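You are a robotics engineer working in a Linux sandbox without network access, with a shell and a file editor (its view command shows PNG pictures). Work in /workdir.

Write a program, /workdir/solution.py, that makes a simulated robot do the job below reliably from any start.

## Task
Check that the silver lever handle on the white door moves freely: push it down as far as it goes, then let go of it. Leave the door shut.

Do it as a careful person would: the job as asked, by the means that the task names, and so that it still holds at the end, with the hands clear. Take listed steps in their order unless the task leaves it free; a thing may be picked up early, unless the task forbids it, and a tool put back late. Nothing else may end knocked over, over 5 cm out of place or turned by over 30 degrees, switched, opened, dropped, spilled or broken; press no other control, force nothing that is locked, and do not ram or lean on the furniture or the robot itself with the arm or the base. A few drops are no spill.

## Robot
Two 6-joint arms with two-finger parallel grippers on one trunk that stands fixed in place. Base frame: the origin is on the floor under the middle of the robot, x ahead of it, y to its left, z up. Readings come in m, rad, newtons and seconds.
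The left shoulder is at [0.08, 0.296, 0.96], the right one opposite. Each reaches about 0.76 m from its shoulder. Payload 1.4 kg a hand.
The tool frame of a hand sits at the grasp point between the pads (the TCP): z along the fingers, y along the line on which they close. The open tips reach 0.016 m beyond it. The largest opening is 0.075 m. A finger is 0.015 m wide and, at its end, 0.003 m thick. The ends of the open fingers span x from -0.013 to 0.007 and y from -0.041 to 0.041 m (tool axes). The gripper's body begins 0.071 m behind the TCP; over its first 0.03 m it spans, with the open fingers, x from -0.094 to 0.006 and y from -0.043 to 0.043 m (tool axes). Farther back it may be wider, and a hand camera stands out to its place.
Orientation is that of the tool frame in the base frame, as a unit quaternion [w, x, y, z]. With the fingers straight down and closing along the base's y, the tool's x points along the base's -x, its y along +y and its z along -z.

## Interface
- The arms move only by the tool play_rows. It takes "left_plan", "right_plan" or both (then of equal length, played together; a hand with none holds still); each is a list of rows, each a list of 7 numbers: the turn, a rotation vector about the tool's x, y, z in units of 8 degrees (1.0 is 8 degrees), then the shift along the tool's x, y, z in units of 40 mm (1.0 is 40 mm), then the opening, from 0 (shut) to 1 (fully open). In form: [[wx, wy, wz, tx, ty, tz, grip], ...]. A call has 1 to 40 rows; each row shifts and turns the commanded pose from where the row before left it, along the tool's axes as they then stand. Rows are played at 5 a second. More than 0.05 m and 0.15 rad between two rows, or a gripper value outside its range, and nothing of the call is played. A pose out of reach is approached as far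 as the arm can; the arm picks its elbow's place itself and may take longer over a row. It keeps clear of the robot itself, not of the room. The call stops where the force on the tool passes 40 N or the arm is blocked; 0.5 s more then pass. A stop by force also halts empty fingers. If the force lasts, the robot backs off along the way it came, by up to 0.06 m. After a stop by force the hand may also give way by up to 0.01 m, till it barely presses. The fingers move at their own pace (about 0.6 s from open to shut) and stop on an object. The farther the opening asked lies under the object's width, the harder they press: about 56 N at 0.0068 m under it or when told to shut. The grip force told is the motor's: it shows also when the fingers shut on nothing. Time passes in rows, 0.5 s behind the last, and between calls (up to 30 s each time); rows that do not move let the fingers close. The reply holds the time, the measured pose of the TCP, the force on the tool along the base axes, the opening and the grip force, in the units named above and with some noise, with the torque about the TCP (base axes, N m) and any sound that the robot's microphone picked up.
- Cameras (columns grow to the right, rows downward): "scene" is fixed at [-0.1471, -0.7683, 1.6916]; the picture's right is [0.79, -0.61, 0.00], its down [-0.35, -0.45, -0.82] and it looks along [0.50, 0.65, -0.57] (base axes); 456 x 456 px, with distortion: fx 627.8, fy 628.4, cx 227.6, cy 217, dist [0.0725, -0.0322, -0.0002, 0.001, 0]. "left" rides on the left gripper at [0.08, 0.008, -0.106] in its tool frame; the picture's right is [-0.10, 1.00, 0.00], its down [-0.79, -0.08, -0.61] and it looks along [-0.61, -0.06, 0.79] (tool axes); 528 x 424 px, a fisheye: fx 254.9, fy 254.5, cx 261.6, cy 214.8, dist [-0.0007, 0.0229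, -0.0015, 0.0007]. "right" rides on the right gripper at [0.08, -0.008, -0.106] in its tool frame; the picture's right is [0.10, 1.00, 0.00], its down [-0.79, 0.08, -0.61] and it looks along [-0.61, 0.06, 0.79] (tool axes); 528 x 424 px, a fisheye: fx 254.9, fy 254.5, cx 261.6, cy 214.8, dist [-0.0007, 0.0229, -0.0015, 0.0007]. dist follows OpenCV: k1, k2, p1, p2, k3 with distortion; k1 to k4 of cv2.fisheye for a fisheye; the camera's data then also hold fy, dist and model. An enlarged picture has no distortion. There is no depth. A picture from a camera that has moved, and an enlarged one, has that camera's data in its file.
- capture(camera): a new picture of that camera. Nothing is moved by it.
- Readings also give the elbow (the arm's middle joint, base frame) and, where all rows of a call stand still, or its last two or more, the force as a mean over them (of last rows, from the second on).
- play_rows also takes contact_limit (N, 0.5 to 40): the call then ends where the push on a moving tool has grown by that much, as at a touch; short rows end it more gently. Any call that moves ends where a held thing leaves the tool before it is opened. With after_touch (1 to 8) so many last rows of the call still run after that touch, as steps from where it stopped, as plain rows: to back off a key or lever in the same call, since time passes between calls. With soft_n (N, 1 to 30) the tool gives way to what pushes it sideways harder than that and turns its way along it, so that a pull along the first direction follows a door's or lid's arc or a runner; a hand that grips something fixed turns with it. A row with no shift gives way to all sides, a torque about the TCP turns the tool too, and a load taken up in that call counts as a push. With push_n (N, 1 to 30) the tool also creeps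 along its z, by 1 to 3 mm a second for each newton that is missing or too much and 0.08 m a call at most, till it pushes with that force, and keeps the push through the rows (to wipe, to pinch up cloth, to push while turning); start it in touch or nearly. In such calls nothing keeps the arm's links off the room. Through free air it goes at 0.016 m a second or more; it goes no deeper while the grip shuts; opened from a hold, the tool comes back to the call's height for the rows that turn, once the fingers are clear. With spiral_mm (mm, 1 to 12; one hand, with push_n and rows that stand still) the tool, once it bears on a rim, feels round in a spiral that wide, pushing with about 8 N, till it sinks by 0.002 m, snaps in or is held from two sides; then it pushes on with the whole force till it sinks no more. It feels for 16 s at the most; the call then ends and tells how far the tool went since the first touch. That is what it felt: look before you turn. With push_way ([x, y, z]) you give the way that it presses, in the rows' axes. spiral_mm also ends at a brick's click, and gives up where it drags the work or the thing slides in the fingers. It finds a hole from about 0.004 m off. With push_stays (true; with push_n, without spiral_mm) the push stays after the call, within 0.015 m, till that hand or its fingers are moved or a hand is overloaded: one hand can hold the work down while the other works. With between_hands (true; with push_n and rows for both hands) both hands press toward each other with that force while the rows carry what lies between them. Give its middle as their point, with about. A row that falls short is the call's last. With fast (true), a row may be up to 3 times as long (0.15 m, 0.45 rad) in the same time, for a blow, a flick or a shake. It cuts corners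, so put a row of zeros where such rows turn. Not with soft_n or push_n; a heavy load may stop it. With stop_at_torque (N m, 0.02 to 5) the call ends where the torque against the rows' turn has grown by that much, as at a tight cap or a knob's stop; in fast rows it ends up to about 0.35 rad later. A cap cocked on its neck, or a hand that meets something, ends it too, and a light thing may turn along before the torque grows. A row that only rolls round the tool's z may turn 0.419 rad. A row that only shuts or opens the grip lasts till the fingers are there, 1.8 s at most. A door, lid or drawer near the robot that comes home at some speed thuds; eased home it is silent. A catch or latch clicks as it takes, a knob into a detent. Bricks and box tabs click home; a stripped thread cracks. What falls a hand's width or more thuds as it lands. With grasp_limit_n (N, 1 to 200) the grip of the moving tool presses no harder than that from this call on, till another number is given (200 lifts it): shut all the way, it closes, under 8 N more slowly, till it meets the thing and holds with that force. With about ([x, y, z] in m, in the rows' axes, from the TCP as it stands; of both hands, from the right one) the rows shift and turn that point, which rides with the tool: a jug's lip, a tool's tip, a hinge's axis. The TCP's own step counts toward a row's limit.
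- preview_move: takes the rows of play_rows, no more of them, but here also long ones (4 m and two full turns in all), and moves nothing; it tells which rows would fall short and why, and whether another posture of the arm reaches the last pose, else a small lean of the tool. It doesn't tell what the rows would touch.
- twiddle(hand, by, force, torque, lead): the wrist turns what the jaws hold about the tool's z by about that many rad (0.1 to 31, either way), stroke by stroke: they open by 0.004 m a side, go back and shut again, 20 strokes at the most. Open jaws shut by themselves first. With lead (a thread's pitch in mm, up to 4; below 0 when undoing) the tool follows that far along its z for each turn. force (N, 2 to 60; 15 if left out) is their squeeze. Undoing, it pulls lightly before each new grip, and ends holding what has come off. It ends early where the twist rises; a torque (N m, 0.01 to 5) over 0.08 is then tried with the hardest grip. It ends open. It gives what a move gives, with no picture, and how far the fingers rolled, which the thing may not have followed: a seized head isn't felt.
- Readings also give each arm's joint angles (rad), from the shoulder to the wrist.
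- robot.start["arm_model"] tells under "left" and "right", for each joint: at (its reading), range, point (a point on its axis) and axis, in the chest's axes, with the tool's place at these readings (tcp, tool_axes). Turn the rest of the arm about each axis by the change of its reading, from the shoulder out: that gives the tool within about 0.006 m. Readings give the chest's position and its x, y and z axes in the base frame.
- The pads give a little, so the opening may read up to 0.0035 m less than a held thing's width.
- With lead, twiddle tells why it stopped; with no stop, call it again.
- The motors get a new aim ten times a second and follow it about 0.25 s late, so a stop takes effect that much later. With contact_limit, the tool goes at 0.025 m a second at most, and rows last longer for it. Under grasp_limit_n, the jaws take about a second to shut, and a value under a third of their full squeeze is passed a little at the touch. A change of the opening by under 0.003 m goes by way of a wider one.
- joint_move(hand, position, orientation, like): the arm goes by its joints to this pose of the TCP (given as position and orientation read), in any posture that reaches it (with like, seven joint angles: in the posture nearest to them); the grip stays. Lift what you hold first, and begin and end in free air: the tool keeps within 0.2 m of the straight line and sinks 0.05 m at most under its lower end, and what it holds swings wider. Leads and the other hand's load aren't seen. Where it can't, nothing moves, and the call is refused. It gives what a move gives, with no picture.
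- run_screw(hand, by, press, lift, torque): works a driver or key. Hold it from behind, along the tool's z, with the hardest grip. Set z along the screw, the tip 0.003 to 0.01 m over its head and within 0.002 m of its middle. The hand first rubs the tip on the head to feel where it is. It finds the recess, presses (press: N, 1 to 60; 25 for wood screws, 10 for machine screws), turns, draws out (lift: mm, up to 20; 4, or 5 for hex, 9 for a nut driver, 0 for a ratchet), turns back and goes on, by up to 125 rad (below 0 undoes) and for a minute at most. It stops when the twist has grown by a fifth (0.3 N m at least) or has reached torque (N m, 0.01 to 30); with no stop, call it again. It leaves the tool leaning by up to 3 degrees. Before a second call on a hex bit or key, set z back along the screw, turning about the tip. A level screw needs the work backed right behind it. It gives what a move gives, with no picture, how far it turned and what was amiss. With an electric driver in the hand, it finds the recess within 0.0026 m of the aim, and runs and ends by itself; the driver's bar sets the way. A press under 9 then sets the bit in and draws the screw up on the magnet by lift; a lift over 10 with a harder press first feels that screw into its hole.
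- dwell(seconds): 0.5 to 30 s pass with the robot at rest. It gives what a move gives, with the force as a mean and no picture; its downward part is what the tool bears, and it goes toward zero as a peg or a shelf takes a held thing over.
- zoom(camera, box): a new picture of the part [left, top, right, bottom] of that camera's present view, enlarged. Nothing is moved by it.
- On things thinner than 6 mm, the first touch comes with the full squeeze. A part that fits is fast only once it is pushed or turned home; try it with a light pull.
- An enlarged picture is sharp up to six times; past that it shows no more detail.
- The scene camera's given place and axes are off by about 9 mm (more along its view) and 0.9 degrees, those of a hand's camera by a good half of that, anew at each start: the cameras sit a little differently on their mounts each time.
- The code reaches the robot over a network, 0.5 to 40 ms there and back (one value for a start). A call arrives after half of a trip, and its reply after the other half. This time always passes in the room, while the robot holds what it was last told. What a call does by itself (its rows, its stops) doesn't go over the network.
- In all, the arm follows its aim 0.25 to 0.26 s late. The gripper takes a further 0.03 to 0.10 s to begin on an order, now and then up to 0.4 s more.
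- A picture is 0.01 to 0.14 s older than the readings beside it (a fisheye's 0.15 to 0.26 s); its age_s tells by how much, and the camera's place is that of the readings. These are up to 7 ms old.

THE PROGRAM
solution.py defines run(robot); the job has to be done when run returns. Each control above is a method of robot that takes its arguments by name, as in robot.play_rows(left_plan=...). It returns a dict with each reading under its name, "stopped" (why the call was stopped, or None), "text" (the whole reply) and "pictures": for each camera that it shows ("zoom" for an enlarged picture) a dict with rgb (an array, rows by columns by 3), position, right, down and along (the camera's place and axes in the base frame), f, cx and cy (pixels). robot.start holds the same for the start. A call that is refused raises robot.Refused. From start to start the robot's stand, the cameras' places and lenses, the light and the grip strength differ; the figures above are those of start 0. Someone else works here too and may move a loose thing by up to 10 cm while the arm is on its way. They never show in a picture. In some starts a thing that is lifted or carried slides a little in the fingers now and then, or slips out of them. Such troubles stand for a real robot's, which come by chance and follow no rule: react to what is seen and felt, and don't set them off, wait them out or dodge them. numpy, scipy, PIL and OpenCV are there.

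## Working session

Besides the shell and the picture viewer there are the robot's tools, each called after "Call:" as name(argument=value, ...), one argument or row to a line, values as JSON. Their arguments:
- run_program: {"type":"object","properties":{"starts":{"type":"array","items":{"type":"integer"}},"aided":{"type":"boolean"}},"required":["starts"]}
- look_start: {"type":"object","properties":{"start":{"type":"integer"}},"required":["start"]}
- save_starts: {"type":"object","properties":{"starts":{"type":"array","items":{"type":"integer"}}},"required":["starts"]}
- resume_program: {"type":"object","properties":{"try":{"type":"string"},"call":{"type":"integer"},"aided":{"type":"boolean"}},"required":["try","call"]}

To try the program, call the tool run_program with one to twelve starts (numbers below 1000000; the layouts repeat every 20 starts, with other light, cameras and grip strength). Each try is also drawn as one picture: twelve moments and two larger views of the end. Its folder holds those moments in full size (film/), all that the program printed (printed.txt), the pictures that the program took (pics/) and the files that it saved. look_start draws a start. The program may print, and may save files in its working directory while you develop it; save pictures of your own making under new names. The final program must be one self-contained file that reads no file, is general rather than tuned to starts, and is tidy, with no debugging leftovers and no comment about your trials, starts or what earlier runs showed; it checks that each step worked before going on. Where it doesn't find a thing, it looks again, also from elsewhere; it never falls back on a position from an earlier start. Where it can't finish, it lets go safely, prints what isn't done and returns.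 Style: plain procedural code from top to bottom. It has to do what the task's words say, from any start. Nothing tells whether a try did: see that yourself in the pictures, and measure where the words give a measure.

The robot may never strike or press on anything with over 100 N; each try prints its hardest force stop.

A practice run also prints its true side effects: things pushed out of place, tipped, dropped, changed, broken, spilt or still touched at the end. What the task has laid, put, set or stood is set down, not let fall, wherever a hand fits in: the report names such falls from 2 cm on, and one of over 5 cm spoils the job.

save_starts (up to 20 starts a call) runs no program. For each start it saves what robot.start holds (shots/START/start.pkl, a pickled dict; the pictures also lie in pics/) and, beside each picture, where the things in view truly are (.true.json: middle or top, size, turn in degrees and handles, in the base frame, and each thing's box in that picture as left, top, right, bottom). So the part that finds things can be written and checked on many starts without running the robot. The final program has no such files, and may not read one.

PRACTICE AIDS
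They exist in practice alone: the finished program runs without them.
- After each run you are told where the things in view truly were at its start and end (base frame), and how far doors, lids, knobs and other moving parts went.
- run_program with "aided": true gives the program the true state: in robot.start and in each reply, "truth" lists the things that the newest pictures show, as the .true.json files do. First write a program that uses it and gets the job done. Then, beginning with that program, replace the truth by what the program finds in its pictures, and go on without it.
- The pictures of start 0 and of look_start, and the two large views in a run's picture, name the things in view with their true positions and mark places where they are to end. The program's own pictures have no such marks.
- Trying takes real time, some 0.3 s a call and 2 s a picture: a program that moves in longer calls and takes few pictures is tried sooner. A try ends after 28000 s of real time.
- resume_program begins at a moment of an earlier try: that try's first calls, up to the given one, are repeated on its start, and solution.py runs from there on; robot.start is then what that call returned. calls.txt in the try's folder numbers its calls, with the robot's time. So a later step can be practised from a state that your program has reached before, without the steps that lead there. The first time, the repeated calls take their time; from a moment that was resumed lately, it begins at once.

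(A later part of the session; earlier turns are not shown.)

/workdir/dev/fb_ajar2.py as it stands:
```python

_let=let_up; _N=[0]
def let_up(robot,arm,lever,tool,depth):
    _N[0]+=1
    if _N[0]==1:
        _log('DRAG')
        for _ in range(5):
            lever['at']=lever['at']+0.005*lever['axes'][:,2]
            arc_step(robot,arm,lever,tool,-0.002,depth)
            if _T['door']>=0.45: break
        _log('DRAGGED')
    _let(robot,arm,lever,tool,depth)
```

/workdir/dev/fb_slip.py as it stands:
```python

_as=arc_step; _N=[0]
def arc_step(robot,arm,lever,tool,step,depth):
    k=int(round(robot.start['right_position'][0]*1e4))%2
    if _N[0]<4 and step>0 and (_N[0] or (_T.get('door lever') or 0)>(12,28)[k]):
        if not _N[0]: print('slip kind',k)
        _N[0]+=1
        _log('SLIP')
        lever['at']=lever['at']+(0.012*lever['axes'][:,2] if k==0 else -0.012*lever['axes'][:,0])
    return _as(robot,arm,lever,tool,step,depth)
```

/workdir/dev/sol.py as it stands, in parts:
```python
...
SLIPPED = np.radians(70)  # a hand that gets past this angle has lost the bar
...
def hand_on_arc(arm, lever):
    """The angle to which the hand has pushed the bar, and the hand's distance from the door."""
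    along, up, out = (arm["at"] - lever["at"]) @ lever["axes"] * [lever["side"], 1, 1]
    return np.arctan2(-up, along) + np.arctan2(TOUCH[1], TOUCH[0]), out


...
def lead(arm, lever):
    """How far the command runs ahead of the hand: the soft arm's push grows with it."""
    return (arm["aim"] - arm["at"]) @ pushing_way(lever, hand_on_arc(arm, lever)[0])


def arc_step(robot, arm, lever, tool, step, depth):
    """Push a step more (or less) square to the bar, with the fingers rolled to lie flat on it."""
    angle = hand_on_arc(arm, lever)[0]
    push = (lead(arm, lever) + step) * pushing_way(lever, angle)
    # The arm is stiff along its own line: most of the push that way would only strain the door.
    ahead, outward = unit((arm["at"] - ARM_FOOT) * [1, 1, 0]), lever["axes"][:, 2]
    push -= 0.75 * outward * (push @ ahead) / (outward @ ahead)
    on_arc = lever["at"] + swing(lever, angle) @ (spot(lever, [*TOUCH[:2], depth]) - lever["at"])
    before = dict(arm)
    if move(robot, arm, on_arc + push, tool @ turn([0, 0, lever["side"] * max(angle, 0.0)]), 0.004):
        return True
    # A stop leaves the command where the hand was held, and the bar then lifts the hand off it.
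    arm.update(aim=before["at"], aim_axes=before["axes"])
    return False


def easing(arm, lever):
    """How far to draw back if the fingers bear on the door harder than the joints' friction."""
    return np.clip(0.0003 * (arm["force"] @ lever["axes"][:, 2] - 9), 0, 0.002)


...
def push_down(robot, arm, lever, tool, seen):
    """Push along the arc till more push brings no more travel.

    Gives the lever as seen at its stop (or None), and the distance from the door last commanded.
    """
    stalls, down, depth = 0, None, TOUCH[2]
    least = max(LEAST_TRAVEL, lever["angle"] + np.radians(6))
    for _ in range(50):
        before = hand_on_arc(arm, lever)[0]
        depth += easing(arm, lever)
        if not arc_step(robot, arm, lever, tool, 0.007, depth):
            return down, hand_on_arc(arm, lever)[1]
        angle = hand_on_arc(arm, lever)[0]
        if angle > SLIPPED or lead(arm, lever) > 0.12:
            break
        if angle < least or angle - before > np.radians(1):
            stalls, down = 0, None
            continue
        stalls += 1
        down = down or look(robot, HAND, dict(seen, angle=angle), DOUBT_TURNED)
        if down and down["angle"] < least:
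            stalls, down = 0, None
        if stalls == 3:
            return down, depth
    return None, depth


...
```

```bash
cd /workdir && for s in 4 9 2; do echo == $s; cut -c1-170 runs/020_start$s/log.txt | awk '/touch/{f=1} f' | head -42; done
```

```text
== 4
touch dz=-2.9 lead=28.3 place [-91.8  10.1  51.2] true 0.0
arc +7 cmd=50.0(50.7) a=0.3 r=90.6 dep=51.4 lead=33.5 lag=33.8 Fn=4.4 Fz=3.1 true=0.8 door=-0.0 J3=0.92
arc +7 cmd=50.0(50.8) a=3.6 r=89.9 dep=50.4 lead=33.9 lag=34.3 Fn=5.6 Fz=3.8 true=4.3 door=-0.0 J3=0.92
arc +7 cmd=50.0(51.2) a=4.7 r=89.7 dep=50.6 lead=37.6 lag=38.0 Fn=-1.8 Fz=4.0 true=5.5 door=0.0 J3=0.93
arc +7 cmd=50.0(51.4) a=5.2 r=89.5 dep=50.8 lead=42.4 lag=42.7 Fn=2.9 Fz=4.2 true=5.8 door=-0.0 J3=0.94
arc +7 cmd=50.0(51.6) a=7.4 r=89.4 dep=51.5 lead=44.5 lag=44.9 Fn=0.2 Fz=2.6 true=7.8 door=0.0 J3=0.95
arc +7 cmd=50.0(52.0) a=11.2 r=89.0 dep=50.8 lead=43.8 lag=44.4 Fn=-0.3 Fz=3.2 true=11.9 door=0.0 J3=0.95
arc +7 cmd=50.0(52.4) a=13.0 r=89.0 dep=50.8 lead=46.2 lag=46.6 Fn=1.1 Fz=3.8 true=13.4 door=-0.0 J3=0.96
arc +7 cmd=50.0(52.8) a=15.3 r=89.0 dep=50.7 lead=47.9 lag=48.4 Fn=3.6 Fz=3.7 true=15.6 door=-0.0 J3=0.96
arc +7 cmd=50.0(53.1) a=18.3 r=88.6 dep=50.2 lead=48.4 lag=49.1 Fn=4.0 Fz=4.6 true=18.6 door=-0.0 J3=0.96
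arc +7 cmd=50.0(53.6) a=21.4 r=88.6 dep=50.1 lead=48.7 lag=49.4 Fn=6.1 Fz=5.2 true=21.6 door=-0.0 J3=0.96
arc +7 cmd=50.0(54.0) a=24.6 r=88.4 dep=49.6 lead=48.7 lag=49.5 Fn=6.8 Fz=4.2 true=24.7 door=-0.0 J3=0.96
arc +7 cmd=50.0(54.5) a=27.9 r=88.3 dep=49.5 lead=48.6 lag=49.5 Fn=5.6 Fz=4.3 true=27.9 door=-0.0 J3=0.96
arc +7 cmd=50.0(54.9) a=29.7 r=88.7 dep=49.5 lead=51.1 lag=51.8 Fn=6.8 Fz=4.6 true=29.5 door=-0.0 J3=0.96
SLIP
arc +7 cmd=50.0(55.7) a=33.4 r=78.3 dep=50.0 lead=52.5 lag=55.2 Fn=-1.1 Fz=4.2 true=29.4 door=0.0 J3=0.97
SLIP
arc +7 cmd=50.0(56.3) a=38.8 r=68.6 dep=50.6 lead=49.2 lag=55.8 Fn=0.4 Fz=3.4 true=29.7 door=0.1 J3=0.99
SLIP
arc +7 cmd=50.0(56.4) a=46.8 r=61.0 dep=51.7 lead=40.8 lag=53.0 Fn=-0.6 Fz=3.8 true=31.3 door=0.1 J3=1.00
SLIP
arc +7 cmd=50.0(55.7) a=54.4 r=54.4 dep=52.3 lead=32.5 lag=50.7 Fn=2.6 Fz=4.0 true=31.6 door=0.0 J3=1.01
arc +7 cmd=50.0(55.2) a=54.8 r=55.1 dep=52.8 lead=28.1 lag=47.6 Fn=1.3 Fz=3.5 true=31.9 door=0.0 J3=1.01
fit fisheye q=0.70 ang=32.1 at [0.7713 0.0909 1.0163] d [-0.3 -0.4  1.6] rot [0.4 0.9 0.4] side -1
fit zoom q=0.77 ang=32.5 at [0.7712 0.0911 1.0163] d [-0.4 -0.3  1.8] rot [0.3 1.1 0.3] side -1
arc +7 cmd=50.0(54.6) a=54.7 r=55.7 dep=52.8 lead=24.5 lag=45.0 Fn=-3.6 Fz=2.0 true=32.1 door=0.0 J3=1.02
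arc +7 cmd=50.0(54.1) a=54.6 r=58.2 dep=53.2 lead=21.6 lag=41.4 Fn=-5.2 Fz=0.9 true=32.6 door=0.0 J3=1.02
arc -12 cmd=49.0(50.2) a=47.1 r=72.2 dep=50.5 lead=15.4 lag=27.8 Fn=-4.2 Fz=-1.3 true=29.4 door=-0.0 J3=1.03
TEXT heard: thud
arc -12 cmd=48.0(48.4) a=47.9 r=94.5 dep=48.7 lead=2.1 lag=2.1 Fn=-5.2 Fz=-2.5 true=-0.0 door=0.0 J3=1.05
arc -12 cmd=47.0(46.1) a=47.8 r=102.0 dep=47.9 lead=-7.7 lag=10.4 Fn=0.2 Fz=-2.0 true=-0.0 door=0.0 J3=1.05
arc -12 cmd=46.0(44.3) a=43.7 r=107.8 dep=45.4 lead=-9.7 lag=13.5 Fn=1.7 Fz=-2.4 true=-0.0 door=0.0 J3=1.03
arc -12 cmd=45.0(43.4) a=39.6 r=108.0 dep=44.0 lead=-11.4 lag=14.8 Fn=-2.7 Fz=-2.2 true=-0.0 door=0.0 J3=1.02
arc -12 cmd=44.0(42.4) a=35.7 r=108.2 dep=43.2 lead=-13.4 lag=16.6 Fn=1.6 Fz=-2.4 true=-0.0 door=0.0 J3=1.02
arc -12 cmd=43.0(41.5) a=29.3 r=106.8 dep=42.4 lead=-11.7 lag=13.3 Fn=-1.8 Fz=-2.6 true=-0.0 door=0.0 J3=1.01
arc -12 cmd=42.0(40.8) a=25.2 r=106.7 dep=41.1 lead=-13.8 lag=16.0 Fn=0.0 Fz=-3.5 true=-0.0 door=0.0 J3=0.98
arc -12 cmd=41.0(39.9) a=19.1 r=107.2 dep=39.2 lead=-12.4 lag=14.1 Fn=2.1 Fz=-1.5 true=-0.0 door=0.0 J3=0.96
arc -12 cmd=40.0(39.1) a=14.1 r=107.8 dep=37.9 lead=-12.7 lag=15.2 Fn=-6.7 Fz=-2.8 true=-0.0 door=0.0 J3=0.93
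arc -12 cmd=39.0(38.3) a=10.0 r=106.5 dep=37.8 lead=-14.9 lag=16.8 Fn=0.4 Fz=-2.8 true=-0.0 door=0.0 J3=0.90
arc -12 cmd=38.0(37.4) a=3.0 r=105.1 dep=36.6 lead=-12.7 lag=13.3 Fn=-1.9 Fz=-1.8 true=-0.0 door=0.0 J3=0.86
move 80.2 [0.6368, 0.1589, 1.0531] aim [0.6363, 0.1567, 1.0619] [5.0, 4.3, -0.5] J [0.639, 1.044, 0.0, 0.983, -0.698, 1.433, 0.045] true=-0.0 door=0.0
move 82.9 [0.5888, 0.11, 1.0539] aim [0.587, 0.107, 1.0619] [5.2, 3.9, -1.6] J [0.618, 0.757, 0.0, 1.517, -0.946, 1.415, 0.049] true=-0.0 door=0.0
== 9
touch dz=15.6 lead=31.1 place [-92.9  28.6  49.4] true 0.1
arc +7 cmd=50.0(50.5) a=2.6 r=91.1 dep=49.1 lead=32.7 lag=33.0 Fn=-0.7 Fz=3.6 true=3.0 door=0.0 J3=1.48
arc +7 cmd=50.0(50.7) a=4.5 r=91.4 dep=48.8 lead=35.7 lag=35.9 Fn=-0.3 Fz=3.3 true=4.8 door=0.0 J3=1.49
arc +7 cmd=50.0(50.9) a=6.6 r=91.2 dep=48.7 lead=38.5 lag=38.7 Fn=0.6 Fz=3.8 true=6.6 door=-0.0 J3=1.49
arc +7 cmd=50.0(51.1) a=9.8 r=91.2 dep=48.7 lead=39.2 lag=39.5 Fn=0.1 Fz=5.0 true=10.0 door=0.0 J3=1.49
arc +7 cmd=50.0(51.3) a=12.4 r=91.1 dep=48.5 lead=41.0 lag=41.4 Fn=1.1 Fz=3.8 true=12.3 door=-0.0 J3=1.50
arc +7 cmd=50.0(51.6) a=16.1 r=91.3 dep=48.5 lead=41.2 lag=41.6 Fn=0.0 Fz=3.5 true=15.8 door=-0.0 J3=1.50
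arc +7 cmd=50.0(51.8) a=19.7 r=91.3 dep=48.2 lead=41.4 lag=41.8 Fn=4.2 Fz=4.1 true=19.3 door=-0.0 J3=1.50
arc +7 cmd=50.0(52.1) a=23.1 r=91.4 dep=48.1 lead=42.0 lag=42.4 Fn=4.3 Fz=4.2 true=22.4 door=-0.0 J3=1.50
arc +7 cmd=50.0(52.4) a=26.0 r=91.6 dep=48.1 lead=43.4 lag=43.8 Fn=6.0 Fz=4.5 true=25.3 door=-0.0 J3=1.50
arc +7 cmd=50.0(52.8) a=28.9 r=91.6 dep=48.0 lead=44.9 lag=45.4 Fn=4.6 Fz=4.2 true=27.9 door=-0.0 J3=1.51
arc +7 cmd=50.0(53.1) a=31.4 r=91.7 dep=48.1 lead=47.0 lag=47.4 Fn=3.2 Fz=3.7 true=30.3 door=-0.0 J3=1.51
SLIP
arc +7 cmd=50.0(53.7) a=37.9 r=82.0 dep=48.0 lead=45.1 lag=47.5 Fn=0.9 Fz=3.1 true=33.0 door=0.0 J3=1.51
SLIP
arc +7 cmd=50.0(54.0) a=43.8 r=73.1 dep=48.1 lead=43.1 lag=48.5 Fn=1.4 Fz=4.1 true=33.3 door=0.0 J3=1.51
SLIP
arc +7 cmd=50.0(54.1) a=51.3 r=65.3 dep=48.6 lead=37.6 lag=47.7 Fn=1.4 Fz=4.0 true=34.4 door=0.0 J3=1.51
SLIP
arc +7 cmd=50.0(53.8) a=59.5 r=58.9 dep=49.6 lead=30.2 lag=46.1 Fn=1.7 Fz=3.9 true=34.8 door=0.1 J3=1.51
arc +7 cmd=50.0(53.5) a=59.4 r=58.9 dep=49.6 lead=27.6 lag=44.4 Fn=0.7 Fz=3.9 true=34.8 door=0.1 J3=1.51
fit fisheye q=0.54 ang=36.7 at [0.7045 0.0705 1.0003] d [14.   4.1  3.4] rot [-1.8  1.2 -0.4] side -1
fit zoom q=0.72 ang=35.6 at [0.7034 0.07   1.0011] d [13.7  4.   4. ] rot [ 0.1  1.2 -0.1] side -1
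arc +7 cmd=50.0(53.2) a=59.3 r=59.0 dep=49.8 lead=25.0 lag=42.8 Fn=0.3 Fz=4.7 true=34.8 door=0.1 J3=1.51
arc +7 cmd=50.0(53.0) a=59.0 r=58.8 dep=49.6 lead=22.5 lag=41.5 Fn=0.1 Fz=3.5 true=34.8 door=0.1 J3=1.51
arc -12 cmd=49.0(50.0) a=52.8 r=63.6 dep=50.2 lead=12.0 lag=33.5 Fn=-1.3 Fz=1.2 true=32.5 door=0.0 J3=1.51
arc -12 cmd=47.4(47.4) a=40.8 r=71.2 dep=48.2 lead=13.0 lag=29.3 Fn=-0.6 Fz=1.1 true=25.4 door=-0.0 J3=1.51
arc -12 cmd=46.4(46.5) a=33.4 r=85.9 dep=45.3 lead=10.5 lag=15.4 Fn=-2.4 Fz=-0.4 true=17.0 door=-0.0 J3=1.51
TEXT heard: thud
arc -12 cmd=45.4(45.4) a=37.7 r=97.2 dep=45.1 lead=-7.6 lag=8.8 Fn=-3.0 Fz=-3.4 true=-0.0 door=0.0 J3=1.51
arc -12 cmd=44.4(43.8) a=34.0 r=104.8 dep=44.4 lead=-10.9 lag=12.8 Fn=-0.6 Fz=-2.3 true=-0.0 door=0.0 J3=1.51
arc -12 cmd=43.4(42.9) a=28.9 r=106.3 dep=43.3 lead=-11.5 lag=13.4 Fn=-0.0 Fz=-3.0 true=-0.0 door=0.0 J3=1.49
arc -12 cmd=42.4(42.0) a=23.9 r=105.6 dep=42.8 lead=-12.5 lag=14.0 Fn=-0.3 Fz=-2.5 true=-0.0 door=0.0 J3=1.49
arc -12 cmd=41.4(41.1) a=17.8 r=105.0 dep=42.1 lead=-11.7 lag=12.7 Fn=-0.5 Fz=-2.4 true=-0.0 door=0.0 J3=1.48
arc -12 cmd=40.4(40.1) a=12.1 r=106.1 dep=40.8 lead=-11.4 lag=13.1 Fn=0.4 Fz=-2.6 true=-0.0 door=0.0 J3=1.46
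arc -12 cmd=39.4(39.2) a=7.0 r=103.3 dep=39.5 lead=-12.7 lag=13.3 Fn=-0.2 Fz=-2.5 true=-0.0 door=0.0 J3=1.44
arc -12 cmd=38.4(38.2) a=1.5 r=102.9 dep=38.2 lead=-13.6 lag=13.9 Fn=-0.4 Fz=-4.6 true=-0.0 door=0.0 J3=1.41
move 71.5 [0.5607, 0.1532, 1.055] aim [0.5594, 0.1507, 1.0639] [4.0, 4.1, -1.5] J [0.73, 0.773, 0.0, 1.485, -0.93, 1.56, 0.056] true=-0.0 door=0.0
move 74.2 [0.5118, 0.1032, 1.0572] aim [0.5098, 0.1013, 1.0639] [1.6, 3.0, -1.4] J [0.721, 0.539, 0.0, 1.885, -1.098, 1.557, 0.058] true=-0.0 door=0.0
move 77.0 [0.5625, 0.0393, 1.0077] aim [0.5642, 0.0398, 1.0035] [-4.4, -1.0, 0.8] J [0.531, 0.599, 0.0, 1.888, -1.049, 1.36, 0.086] true=-0.0 door=0.0
fit fisheye q=0.77 ang=0.3 at [0.6973 0.0788 0.9973] d [ 3.  -0.4  1.2] rot [-0.  -0.1 -0. ] side -1
fit zoom q=0.81 ang=0.3 at [0.6971 0.0792 0.9976] d [ 2.6 -0.1  1.1] rot [-0.1  0.   0. ] side -1
== 2
touch dz=-9.3 lead=29.4 place [-92.3   3.7  50. ] true 0.2
arc +7 cmd=50.0(50.9) a=3.4 r=90.6 dep=49.4 lead=30.3 lag=30.7 Fn=1.1 Fz=3.9 true=3.7 door=-0.0 J3=1.39
arc +7 cmd=50.0(51.3) a=5.1 r=90.7 dep=49.7 lead=33.5 lag=33.8 Fn=-0.9 Fz=3.5 true=5.2 door=0.0 J3=1.39
arc +7 cmd=50.0(51.6) a=8.4 r=90.2 dep=49.5 lead=33.9 lag=34.4 Fn=2.5 Fz=4.0 true=8.2 door=-0.0 J3=1.40
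arc +7 cmd=50.0(52.0) a=10.2 r=90.0 dep=49.4 lead=36.7 lag=37.2 Fn=1.2 Fz=3.5 true=9.7 door=-0.0 J3=1.40
arc +7 cmd=50.0(52.3) a=14.0 r=89.7 dep=48.6 lead=36.2 lag=36.9 Fn=1.4 Fz=4.6 true=13.2 door=-0.0 J3=1.40
arc +7 cmd=50.0(52.8) a=15.4 r=89.6 dep=48.9 lead=39.4 lag=40.0 Fn=-0.4 Fz=4.7 true=14.3 door=0.0 J3=1.40
arc +7 cmd=50.0(53.2) a=18.4 r=89.4 dep=48.3 lead=40.2 lag=41.0 Fn=1.8 Fz=4.9 true=17.1 door=-0.0 J3=1.40
arc +7 cmd=50.0(53.6) a=21.9 r=89.2 dep=48.2 lead=40.0 lag=40.9 Fn=2.5 Fz=4.5 true=20.3 door=-0.0 J3=1.40
arc +7 cmd=50.0(54.1) a=24.5 r=89.3 dep=48.0 lead=41.3 lag=42.2 Fn=1.4 Fz=5.0 true=22.6 door=-0.0 J3=1.40
arc +7 cmd=50.0(54.6) a=27.2 r=89.1 dep=48.0 lead=42.4 lag=43.4 Fn=1.9 Fz=3.3 true=24.8 door=-0.0 J3=1.40
arc +7 cmd=50.0(55.0) a=30.4 r=89.5 dep=47.8 lead=42.8 lag=43.8 Fn=2.0 Fz=2.7 true=27.5 door=-0.0 J3=1.40
arc +7 cmd=50.0(55.5) a=33.5 r=89.3 dep=48.1 lead=43.3 lag=44.5 Fn=3.5 Fz=4.1 true=30.2 door=0.0 J3=1.40
SLIP
arc +7 cmd=50.0(56.4) a=40.2 r=79.7 dep=48.6 lead=40.9 lag=44.6 Fn=-2.0 Fz=3.7 true=32.4 door=0.0 J3=1.41
SLIP
arc +7 cmd=50.0(56.8) a=47.1 r=71.2 dep=48.7 lead=37.3 lag=44.7 Fn=-1.3 Fz=3.7 true=33.1 door=0.0 J3=1.42
SLIP
arc +7 cmd=50.0(56.6) a=54.1 r=64.3 dep=49.2 lead=32.7 lag=44.7 Fn=-2.8 Fz=3.6 true=33.6 door=0.0 J3=1.43
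SLIP
arc +7 cmd=50.0(56.0) a=62.9 r=58.1 dep=49.6 lead=24.8 lag=43.7 Fn=0.1 Fz=4.5 true=33.9 door=0.0 J3=1.43
arc +7 cmd=50.0(55.4) a=62.7 r=58.2 dep=49.7 lead=22.0 lag=42.0 Fn=-2.1 Fz=4.3 true=33.9 door=0.1 J3=1.43
fit fisheye q=0.26 ang=76.3 at [0.7386 0.0583 1.0033] d [ 1.7 -7.5 -8.6] rot [-1.9 -3.6  0.4] side -1
fit zoom q=0.32 ang=79.6 at [0.7378 0.058  1.0038] d [ 4.1 -7.8 -3.4] rot [-0.3  2.5  0.3] side -1
arc +7 cmd=50.0(54.9) a=62.4 r=58.2 dep=49.8 lead=19.6 lag=40.6 Fn=-2.1 Fz=3.9 true=33.7 door=0.1 J3=1.43
fit fisheye q=0.27 ang=75.5 at [0.7383 0.0585 1.0034] d [ 1.8 -7.9 -8. ] rot [-1.2 -2.8  0.6] side -1
fit zoom q=0.37 ang=82.3 at [0.7381 0.0586 1.0035] d [ 3.4 -7.9 -5. ] rot [-0.9  1.2  0.5] side -1
arc +7 cmd=50.0(54.5) a=61.9 r=59.1 dep=50.5 lead=17.5 lag=38.8 Fn=-3.9 Fz=1.2 true=33.5 door=0.0 J3=1.44
fit fisheye q=0.34 ang=81.5 at [0.7378 0.0588 1.0037] d [ 3.3 -7.8 -4.7] rot [-0.6  1.6  0.5] side -1
fit zoom q=0.38 ang=81.9 at [0.7379 0.0589 1.0038] d [ 3.1 -7.8 -5.1] rot [-0.6  1.2  0.4] side -1
arc -12 cmd=49.0(49.9) a=55.1 r=62.0 dep=50.1 lead=7.5 lag=34.3 Fn=-2.5 Fz=0.2 true=31.4 door=-0.0 J3=1.45
arc -12 cmd=48.0(47.3) a=39.1 r=76.8 dep=46.3 lead=16.8 lag=28.0 Fn=-0.0 Fz=1.3 true=20.1 door=-0.0 J3=1.46
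TEXT heard: thud
arc -12 cmd=47.0(47.5) a=45.1 r=95.9 dep=45.9 lead=-4.3 lag=5.9 Fn=-4.4 Fz=-1.6 true=-0.0 door=0.0 J3=1.47
arc -12 cmd=46.0(44.3) a=40.8 r=102.2 dep=44.4 lead=-7.4 lag=8.5 Fn=0.2 Fz=-1.2 true=-0.0 door=0.0 J3=1.48
arc -12 cmd=45.0(43.2) a=38.1 r=104.6 dep=44.2 lead=-12.4 lag=14.4 Fn=-0.1 Fz=-1.9 true=-0.0 door=0.0 J3=1.48
arc -12 cmd=44.0(42.0) a=32.9 r=106.2 dep=43.5 lead=-12.8 lag=14.6 Fn=1.0 Fz=-2.4 true=-0.0 door=0.0 J3=1.48
arc -12 cmd=43.0(41.2) a=27.1 r=105.3 dep=42.0 lead=-12.5 lag=13.6 Fn=0.9 Fz=-2.5 true=-0.0 door=0.0 J3=1.46
arc -12 cmd=42.0(40.5) a=21.1 r=105.4 dep=40.3 lead=-11.8 lag=13.0 Fn=0.3 Fz=-2.3 true=-0.0 door=0.0 J3=1.45
arc -12 cmd=41.0(39.8) a=15.4 r=106.0 dep=39.4 lead=-11.4 lag=13.0 Fn=-0.8 Fz=-1.7 true=-0.0 door=0.0 J3=1.43
arc -12 cmd=40.0(39.1) a=10.6 r=103.6 dep=38.8 lead=-13.2 lag=14.0 Fn=-0.1 Fz=-2.6 true=-0.0 door=0.0 J3=1.41
arc -12 cmd=39.0(38.2) a=4.8 r=104.8 dep=37.4 lead=-13.0 lag=13.8 Fn=0.3 Fz=-1.5 true=-0.0 door=0.0 J3=1.38
```

```bash
cd /workdir && python - <<'EOF'
s=open('dev/sol.py').read()
def rep(a,b):
    global s
    assert s.count(a)==1,(a,s.count(a))
    s=s.replace(a,b)
rep('''        before = hand_on_arc(arm, lever)[0]
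        depth += easing(arm, lever)
''','''        angle_before, push_before = hand_on_arc(arm, lever)[0], lead(arm, lever)
        depth += easing(arm, lever)
''')
rep('''        angle = hand_on_arc(arm, lever)[0]
        if angle > SLIPPED or lead(arm, lever) > 0.12:
            break
        if angle < least or angle - before > np.radians(1):
''','''        angle, push = hand_on_arc(arm, lever)[0], lead(arm, lever)
        if angle > SLIPPED or push > 0.12:
            break
        if angle < least or angle > angle_before + np.radians(1) or push < push_before + 0.002:
''')
open('dev/sol.py','w').write(s)
EOF
sed -n '/^def push_down/,/^def let_up/p' dev/sol.py; cat dev/sol.py dev/wrap.py dev/fb_slip.py > solution.py
```

```text
def push_down(robot, arm, lever, tool, seen):
    """Push along the arc till more push brings no more travel.

    Gives the lever as seen at its stop (or None), and the distance from the door last commanded.
    """
    stalls, down, depth = 0, None, TOUCH[2]
    least = max(LEAST_TRAVEL, lever["angle"] + np.radians(6))
    for _ in range(50):
        angle_before, push_before = hand_on_arc(arm, lever)[0], lead(arm, lever)
        depth += easing(arm, lever)
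        if not arc_step(robot, arm, lever, tool, 0.007, depth):
            return down, hand_on_arc(arm, lever)[1]
        angle, push = hand_on_arc(arm, lever)[0], lead(arm, lever)
        if angle > SLIPPED or push > 0.12:
            break
        if angle < least or angle > angle_before + np.radians(1) or push < push_before + 0.002:
            stalls, down = 0, None
            continue
        stalls += 1
        down = down or look(robot, HAND, dict(seen, angle=angle), DOUBT_TURNED)
        if down and down["angle"] < least:
            stalls, down = 0, None
        if stalls == 3:
            return down, depth
    return None, depth


def let_up(robot, arm, lever, tool, depth):
```

Call:
run_program(
  starts=[0,2,4,9,16,23],
  aided=true,
)

```text
start 0: the program ran to its end; ended at 128 s after 79 calls; force stops 0; side effects: none; picture: runs/021_start0/film.png
truly, at the start (base frame, m): door lever middle [0.675, 0.125, 1.021], turned to -0.0 degrees (shut 0.0, open 40.0); door middle [0.471, 0.33, 0.999], turned to 0.0 degrees (shut 0.0, open 100.0)
truly, at the end (base frame, m): door lever middle [0.675, 0.125, 1.021], turned to -0.0 degrees (shut 0.0, open 40.0); door middle [0.471, 0.33, 0.999], turned to 0.0 degrees (shut 0.0, open 100.0)
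truly, parts that move: door lever turns from 0 (shut) to 40 (open) degrees: -0 at the start, -0 to 40 on the way, -0 at the end; door turns from 0 (shut) to 100 (open) degrees: 0 at the start, 0 to 0.1 on the way, 0 at the end; light switch rocker turns from -7 (shut) to 7 (open) degrees: 7 at the start, 7 to 7 on the way, 7 at the end
slip kind 0
The lever was not seen at its stop.
The lever went down to its stop, at about 40 degrees.
Done: the lever moves freely and is back up; the door is shut.

start 2: the program ran to its end; ended at 194 s after 132 calls; force stops 0; side effects: none; picture: runs/021_start2/film.png
truly, at the start (base frame, m): door lever middle [0.71, 0.09, 1.021], turned to -0.0 degrees (shut 0.0, open 40.0); door middle [0.506, 0.294, 0.999], turned to 0.0 degrees (shut 0.0, open 100.0)
truly, at the end (base frame, m): door lever middle [0.71, 0.09, 1.021], turned to -0.0 degrees (shut 0.0, open 40.0); door middle [0.506, 0.294, 0.999], turned to 0.0 degrees (shut 0.0, open 100.0)
truly, parts that move: door lever turns from 0 (shut) to 40 (open) degrees: -0 at the start, -0 to 40 on the way, -0 at the end; door turns from 0 (shut) to 100 (open) degrees: 0 at the start, 0 to 0.1 on the way, 0 at the end; light switch rocker turns from -7 (shut) to 7 (open) degrees: 7 at the start, 7 to 7 on the way, 7 at the end
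slip kind 1
The lever was not seen at its stop.
The lever went down to its stop, at about 41 degrees.
Done: the lever moves freely and is back up; the door is shut.

start 4: the program ran to its end; ended at 195 s after 132 calls; force stops 0; side effects: none; picture: runs/021_start4/film.png
truly, at the start (base frame, m): door lever middle [0.746, 0.125, 1.021], turned to -0.0 degrees (shut 0.0, open 40.0); door middle [0.542, 0.33, 0.999], turned to 0.0 degrees (shut 0.0, open 100.0)
truly, at the end (base frame, m): door lever middle [0.746, 0.125, 1.021], turned to -0.0 degrees (shut 0.0, open 40.0); door middle [0.542, 0.33, 0.999], turned to 0.0 degrees (shut 0.0, open 100.0)
truly, parts that move: door lever turns from 0 (shut) to 40 (open) degrees: -0 at the start, -0 to 40 on the way, -0 at the end; door turns from 0 (shut) to 100 (open) degrees: 0 at the start, 0 to 0.1 on the way, 0 at the end; light switch rocker turns from -7 (shut) to 7 (open) degrees: 7 at the start, 7 to 7 on the way, 7 at the end
slip kind 1
The lever was not seen at its stop.
The lever went down to its stop, at about 40 degrees.
Done: the lever moves freely and is back up; the door is shut.

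start 9: the program ran to its end; ended at 180 s after 125 calls; force stops 0; side effects: none; picture: runs/021_start9/film.png
truly, at the start (base frame, m): door lever middle [0.675, 0.125, 1.021], turned to -0.0 degrees (shut 0.0, open 40.0); door middle [0.471, 0.33, 0.999], turned to 0.0 degrees (shut 0.0, open 100.0)
truly, at the end (base frame, m): door lever middle [0.675, 0.125, 1.021], turned to -0.0 degrees (shut 0.0, open 40.0); door middle [0.471, 0.33, 0.999], turned to 0.0 degrees (shut 0.0, open 100.0)
truly, parts that move: door lever turns from 0 (shut) to 40 (open) degrees: -0 at the start, -0 to 40 on the way, -0 at the end; door turns from 0 (shut) to 100 (open) degrees: 0 at the start, 0 to 0.2 on the way, 0 at the end; light switch rocker turns from -7 (shut) to 7 (open) degrees: 7 at the start, 7 to 7 on the way, 7 at the end
slip kind 1
The lever was not seen at its stop.
The lever went down to its stop, at about 40 degrees.
Done: the lever moves freely and is back up; the door is shut.

start 16: the program ran to its end; ended at 196 s after 131 calls; force stops 0; side effects: none; picture: runs/021_start16/film.png
truly, at the start (base frame, m): door lever middle [0.746, 0.125, 1.021], turned to -0.0 degrees (shut 0.0, open 40.0); door middle [0.542, 0.33, 0.999], turned to 0.0 degrees (shut 0.0, open 100.0)
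truly, at the end (base frame, m): door lever middle [0.746, 0.125, 1.021], turned to -0.0 degrees (shut 0.0, open 40.0); door middle [0.542, 0.33, 0.999], turned to 0.0 degrees (shut 0.0, open 100.0)
truly, parts that move: door lever turns from 0 (shut) to 40 (open) degrees: -0 at the start, -0 to 40 on the way, -0 at the end; door turns from 0 (shut) to 100 (open) degrees: 0 at the start, 0 to 0.1 on the way, 0 at the end; light switch rocker turns from -7 (shut) to 7 (open) degrees: 7 at the start, 7 to 7 on the way, 7 at the end
slip kind 1
The lever was not seen at its stop.
The lever went down to its stop, at about 39 degrees.
Done: the lever moves freely and is back up; the door is shut.

start 23: the program ran to its end; ended at 185 s after 126 calls; force stops 0; side effects: none; picture: runs/021_start23/film.png
truly, at the start (base frame, m): door lever middle [0.675, 0.125, 1.021], turned to -0.0 degrees (shut 0.0, open 40.0); door middle [0.471, 0.33, 0.999], turned to 0.0 degrees (shut 0.0, open 100.0)
truly, at the end (base frame, m): door lever middle [0.675, 0.125, 1.021], turned to -0.0 degrees (shut 0.0, open 40.0); door middle [0.471, 0.33, 0.999], turned to 0.0 degrees (shut 0.0, open 100.0)
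truly, parts that move: door lever turns from 0 (shut) to 40 (open) degrees: -0 at the start, -0 to 40 on the way, -0 at the end; door turns from 0 (shut) to 100 (open) degrees: 0 at the start, 0 to 0.1 on the way, 0 at the end; light switch rocker turns from -7 (shut) to 7 (open) degrees: 7 at the start, 7 to 7 on the way, 7 at the end
slip kind 1
The lever was not seen at its stop.
The lever went down to its stop, at about 40 degrees.
Done: the lever moves freely and is back up; the door is shut.
```

```bash
cd /workdir && cat dev/sol.py dev/wrap.py dev/fb_ajar2.py > solution.py
```

```text
(no output)
```

Call:
run_program(
  starts=[0,1,4,7,22,23],
  aided=true,
)

```text
start 0: the program ran to its end; ended at 155 s after 99 calls; force stops 0; side effects: none; picture: runs/022_start0/film.png
truly, at the start (base frame, m): door lever middle [0.675, 0.125, 1.021], turned to -0.0 degrees (shut 0.0, open 40.0); door middle [0.471, 0.33, 0.999], turned to 0.0 degrees (shut 0.0, open 100.0)
truly, at the end (base frame, m): door lever middle [0.675, 0.125, 1.021], turned to -0.0 degrees (shut 0.0, open 40.0); door middle [0.471, 0.33, 0.999], turned to 0.0 degrees (shut 0.0, open 100.0)
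truly, parts that move: door lever turns from 0 (shut) to 40 (open) degrees: -0 at the start, -0 to 40 on the way, -0 at the end; door turns from 0 (shut) to 100 (open) degrees: 0 at the start, 0 to 1.4 on the way, 0 at the end; light switch rocker turns from -7 (shut) to 7 (open) degrees: 7 at the start, 7 to 7 on the way, 7 at the end
The lever went down to its stop, at about 40 degrees.
The lever went down to its stop, at about 40 degrees.
Done: the lever moves freely and is back up; the door is shut.

start 1: the program ran to its end; ended at 162 s after 102 calls; force stops 0; side effects: none; picture: runs/022_start1/film.png
truly, at the start (base frame, m): door lever middle [0.746, 0.125, 1.021], turned to -0.0 degrees (shut 0.0, open 40.0); door middle [0.542, 0.33, 0.999], turned to 0.0 degrees (shut 0.0, open 100.0)
truly, at the end (base frame, m): door lever middle [0.746, 0.125, 1.021], turned to -0.0 degrees (shut 0.0, open 40.0); door middle [0.542, 0.33, 0.999], turned to 0.0 degrees (shut 0.0, open 100.0)
truly, parts that move: door lever turns from 0 (shut) to 40 (open) degrees: -0 at the start, -0 to 40 on the way, -0 at the end; door turns from 0 (shut) to 100 (open) degrees: 0 at the start, 0 to 0.7 on the way, 0 at the end; light switch rocker turns from -7 (shut) to 7 (open) degrees: 7 at the start, 7 to 7 on the way, 7 at the end
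The lever went down to its stop, at about 39 degrees.
The lever went down to its stop, at about 38 degrees.
Done: the lever moves freely and is back up; the door is shut.

start 4: the program ran to its end; ended at 97 s after 58 calls; force stops 0; side effects: none; picture: runs/022_start4/film.png
truly, at the start (base frame, m): door lever middle [0.746, 0.125, 1.021], turned to -0.0 degrees (shut 0.0, open 40.0); door middle [0.542, 0.33, 0.999], turned to 0.0 degrees (shut 0.0, open 100.0)
truly, at the end (base frame, m): door lever middle [0.746, 0.125, 1.021], turned to -0.0 degrees (shut 0.0, open 40.0); door middle [0.542, 0.33, 0.999], turned to 0.0 degrees (shut 0.0, open 100.0)
truly, parts that move: door lever turns from 0 (shut) to 40 (open) degrees: -0 at the start, -0 to 40 on the way, -0 at the end; door turns from 0 (shut) to 100 (open) degrees: 0 at the start, 0 to 0.5 on the way, 0 at the end; light switch rocker turns from -7 (shut) to 7 (open) degrees: 7 at the start, 7 to 7 on the way, 7 at the end
The lever went down to its stop, at about 40 degrees.
Done: the lever moves freely and is back up; the door is shut.

start 7: the program ran to its end; ended at 168 s after 104 calls; force stops 0; side effects: none; picture: runs/022_start7/film.png
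truly, at the start (base frame, m): door lever middle [0.746, 0.125, 1.021], turned to -0.0 degrees (shut 0.0, open 40.0); door middle [0.542, 0.33, 0.999], turned to 0.0 degrees (shut 0.0, open 100.0)
truly, at the end (base frame, m): door lever middle [0.746, 0.125, 1.021], turned to -0.0 degrees (shut 0.0, open 40.0); door middle [0.542, 0.33, 0.999], turned to 0.0 degrees (shut 0.0, open 100.0)
truly, parts that move: door lever turns from 0 (shut) to 40 (open) degrees: -0 at the start, -0 to 40 on the way, -0 at the end; door turns from 0 (shut) to 100 (open) degrees: 0 at the start, 0 to 0.5 on the way, 0 at the end; light switch rocker turns from -7 (shut) to 7 (open) degrees: 7 at the start, 7 to 7 on the way, 7 at the end
The lever went down to its stop, at about 40 degrees.
The lever went down to its stop, at about 40 degrees.
Done: the lever moves freely and is back up; the door is shut.

start 22: the program ran to its end; ended at 164 s after 102 calls; force stops 0; side effects: none; picture: runs/022_start22/film.png
truly, at the start (base frame, m): door lever middle [0.71, 0.09, 1.021], turned to -0.0 degrees (shut 0.0, open 40.0); door middle [0.506, 0.294, 0.999], turned to 0.0 degrees (shut 0.0, open 100.0)
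truly, at the end (base frame, m): door lever middle [0.71, 0.09, 1.021], turned to -0.0 degrees (shut 0.0, open 40.0); door middle [0.506, 0.294, 0.999], turned to 0.0 degrees (shut 0.0, open 100.0)
truly, parts that move: door lever turns from 0 (shut) to 40 (open) degrees: -0 at the start, -0 to 40 on the way, -0 at the end; door turns from 0 (shut) to 100 (open) degrees: 0 at the start, 0 to 0.6 on the way, 0 at the end; light switch rocker turns from -7 (shut) to 7 (open) degrees: 7 at the start, 7 to 7 on the way, 7 at the end
The lever went down to its stop, at about 39 degrees.
The lever went down to its stop, at about 39 degrees.
Done: the lever moves freely and is back up; the door is shut.

start 23: the program ran to its end; ended at 159 s after 100 calls; force stops 0; side effects: none; picture: runs/022_start23/film.png
truly, at the start (base frame, m): door lever middle [0.675, 0.125, 1.021], turned to -0.0 degrees (shut 0.0, open 40.0); door middle [0.471, 0.33, 0.999], turned to 0.0 degrees (shut 0.0, open 100.0)
truly, at the end (base frame, m): door lever middle [0.675, 0.125, 1.021], turned to -0.0 degrees (shut 0.0, open 40.0); door middle [0.471, 0.33, 0.999], turned to 0.0 degrees (shut 0.0, open 100.0)
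truly, parts that move: door lever turns from 0 (shut) to 40 (open) degrees: -0 at the start, -0 to 40 on the way, -0 at the end; door turns from 0 (shut) to 100 (open) degrees: 0 at the start, 0 to 0.6 on the way, 0 at the end; light switch rocker turns from -7 (shut) to 7 (open) degrees: 7 at the start, 7 to 7 on the way, 7 at the end
The lever went down to its stop, at about 39 degrees.
The lever went down to its stop, at about 39 degrees.
Done: the lever moves freely and is back up; the door is shut.
```

```bash
cd /workdir && cp dev/sol.py solution.py && (python -m pyflakes solution.py 2>&1 || true) && awk 'length>110' solution.py && grep -nE "truth|open\(|pickle|start [0-9]|trial|debug" solution.py; sed -n '/^def touch_bar/,$p' solution.py; md5sum solution.py
```

```text
python3.13: No module named pyflakes
def touch_bar(robot, arm, lever, tool, raised):
    """Lower the fingers till the bar holds them up; gives the lever at the height so felt, or None."""
    contact = TOUCH - [0, TOUCH[0] * np.tan(lever["angle"]), 0]
    if move(robot, arm, spot(lever, HIGH), raised) and move(robot, arm, spot(lever, OVER), raised, 0.005):
        for height in np.arange(OVER[1] - 0.016, contact[1] - 0.068, -0.008):
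            if not move(robot, arm, spot(lever, [TOUCH[0], height, TOUCH[2]]), tool, 0.004):
                break
            if lead(arm, lever) > 0.024:
                return dict(lever, at=lever["at"] + UP * (arm["at"] - spot(lever, contact)))
    return None


def push_down(robot, arm, lever, tool, seen):
    """Push along the arc till more push brings no more travel.

    Gives the lever as seen at its stop (or None), and the distance from the door last commanded.
    """
    stalls, down, depth = 0, None, TOUCH[2]
    least = max(LEAST_TRAVEL, lever["angle"] + np.radians(6))
    for _ in range(50):
        angle_before, push_before = hand_on_arc(arm, lever)[0], lead(arm, lever)
        depth += easing(arm, lever)
        if not arc_step(robot, arm, lever, tool, 0.007, depth):
            return down, hand_on_arc(arm, lever)[1]
        angle, push = hand_on_arc(arm, lever)[0], lead(arm, lever)
        if angle > SLIPPED or push > 0.12:
            break
        if angle < least or angle > angle_before + np.radians(1) or push < push_before + 0.002:
            stalls, down = 0, None
            continue
        stalls += 1
        down = down or look(robot, HAND, dict(seen, angle=angle), DOUBT_TURNED)
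        if down and down["angle"] < least:
            stalls, down = 0, None
        if stalls == 3:
            return down, depth
    return None, depth


def let_up(robot, arm, lever, tool, depth):
    """Rise with the bar, edging toward the door for as long as that is unlatched."""
    deepest = hand_on_arc(arm, lever)[1]
    for _ in range(25):
        angle, out = hand_on_arc(arm, lever)
        if angle < np.radians(5):
            return
        deepest = min(deepest, out)
        depth = max(depth + easing(arm, lever) - 0.001 - (out - deepest), 0.03)
        arc_step(robot, arm, lever, tool, -0.012, depth)


def work_lever(robot, arm, seen, door_axes, ajar):
    """From in front of the lever: push it down, let it up and draw back. True if it met its stop.

    A door that stands ajar is pushed home while the lever is down.
    """
    outward = door_axes[:, 2]
    tool, raised = facing(seen["axes"], TIPS_UP), facing(seen["axes"], 2 * TIPS_UP)
    # The hand's true tilt differs from its reading, but it travels along the room's own axes.
    at = arm["at"] - door_axes @ ((arm["at"] - seen["at"]) @ seen["axes"])
    lever = touch_bar(robot, arm, dict(seen, at=at, axes=door_axes), tool, raised)
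    down = None
    if lever:
        down, depth = push_down(robot, arm, lever, tool, seen)
        if hand_on_arc(arm, lever)[0] < SLIPPED:
            if ajar:
                lever["at"] = lever["at"] - ajar * outward
                arc_step(robot, arm, lever, tool, -0.012, depth)
            let_up(robot, arm, lever, tool, depth)
            move(robot, arm, spot(lever, OVER), raised, 0.003)
    move(robot, arm, arm["aim"] + 0.07 * outward, arm["aim_axes"], 0.008)
    if arm["unsure"]:
        regain_aim(robot, arm)
    if down:
        print("The lever went down to its stop, at about %.0f degrees." % np.degrees(down["angle"]))
    else:
        print("The lever was not seen at its stop." if lever else "The fingers did not meet the lever.")
    return down is not None


def check_lever(robot, arm):
    """Do the job, with up to three pushes; gives the outcome in words."""
    lever = find_lever(robot, arm)
    if lever is None:
        return "Not done: no lever handle was found."
    door_axes = lever["axes"]

    shut = look_from(robot, arm, lever, FAR, DOUBT_FAR, 0.025)
    shut = shut and look_from(robot, arm, shut, NEAR, DOUBT_NEAR)
    if shut is None:
        return "Not done: the hand's camera does not see the lever."

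    seen, pushed, ajar = shut, False, 0.0
    for _ in range(3):
        pushed = work_lever(robot, arm, seen, door_axes, ajar) or pushed
        seen = look_from(robot, arm, dict(seen, angle=0.0), NEAR, DOUBT_TURNED)
        if seen is None:
            break
        gap = (middle(seen) - middle(shut)) @ door_axes[:, 2]
        # A latch that has not gone home holds the lever down.
        ajar = max(gap, LEAST_GAP) if gap > LEAST_GAP or seen["angle"] > HELD_DOWN else 0.0
        if pushed and not ajar:
            break
    move(robot, arm, spot(seen or shut, FAR), arm["aim_axes"])

    faults = [] if pushed else ["the lever was not taken to its stop"]
    if seen is None:
        faults.append("the lever and the door could not be checked afterwards")
    elif seen["angle"] > HELD_DOWN:
        faults.append("the lever did not come back up, so the door may not be latched")
    elif ajar:
        faults.append("the door stands ajar by about %.0f mm" % (1000 * ajar))
    if faults:
        return "Not done: %s." % "; ".join(faults)
    return "Done: the lever moves freely and is back up; the door is shut."


def run(robot):
    arm = dict(unsure=False)
    take_reading(arm, robot.start)
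    home, home_axes = arm["at"], arm["axes"]
    arm.update(aim=home, aim_axes=home_axes)
    outcome = check_lever(robot, arm)
    move(robot, arm, home, home_axes, 0.025)
    print(outcome)
15e6fec5a11fb09206c2a1015a869b2c  solution.py
```

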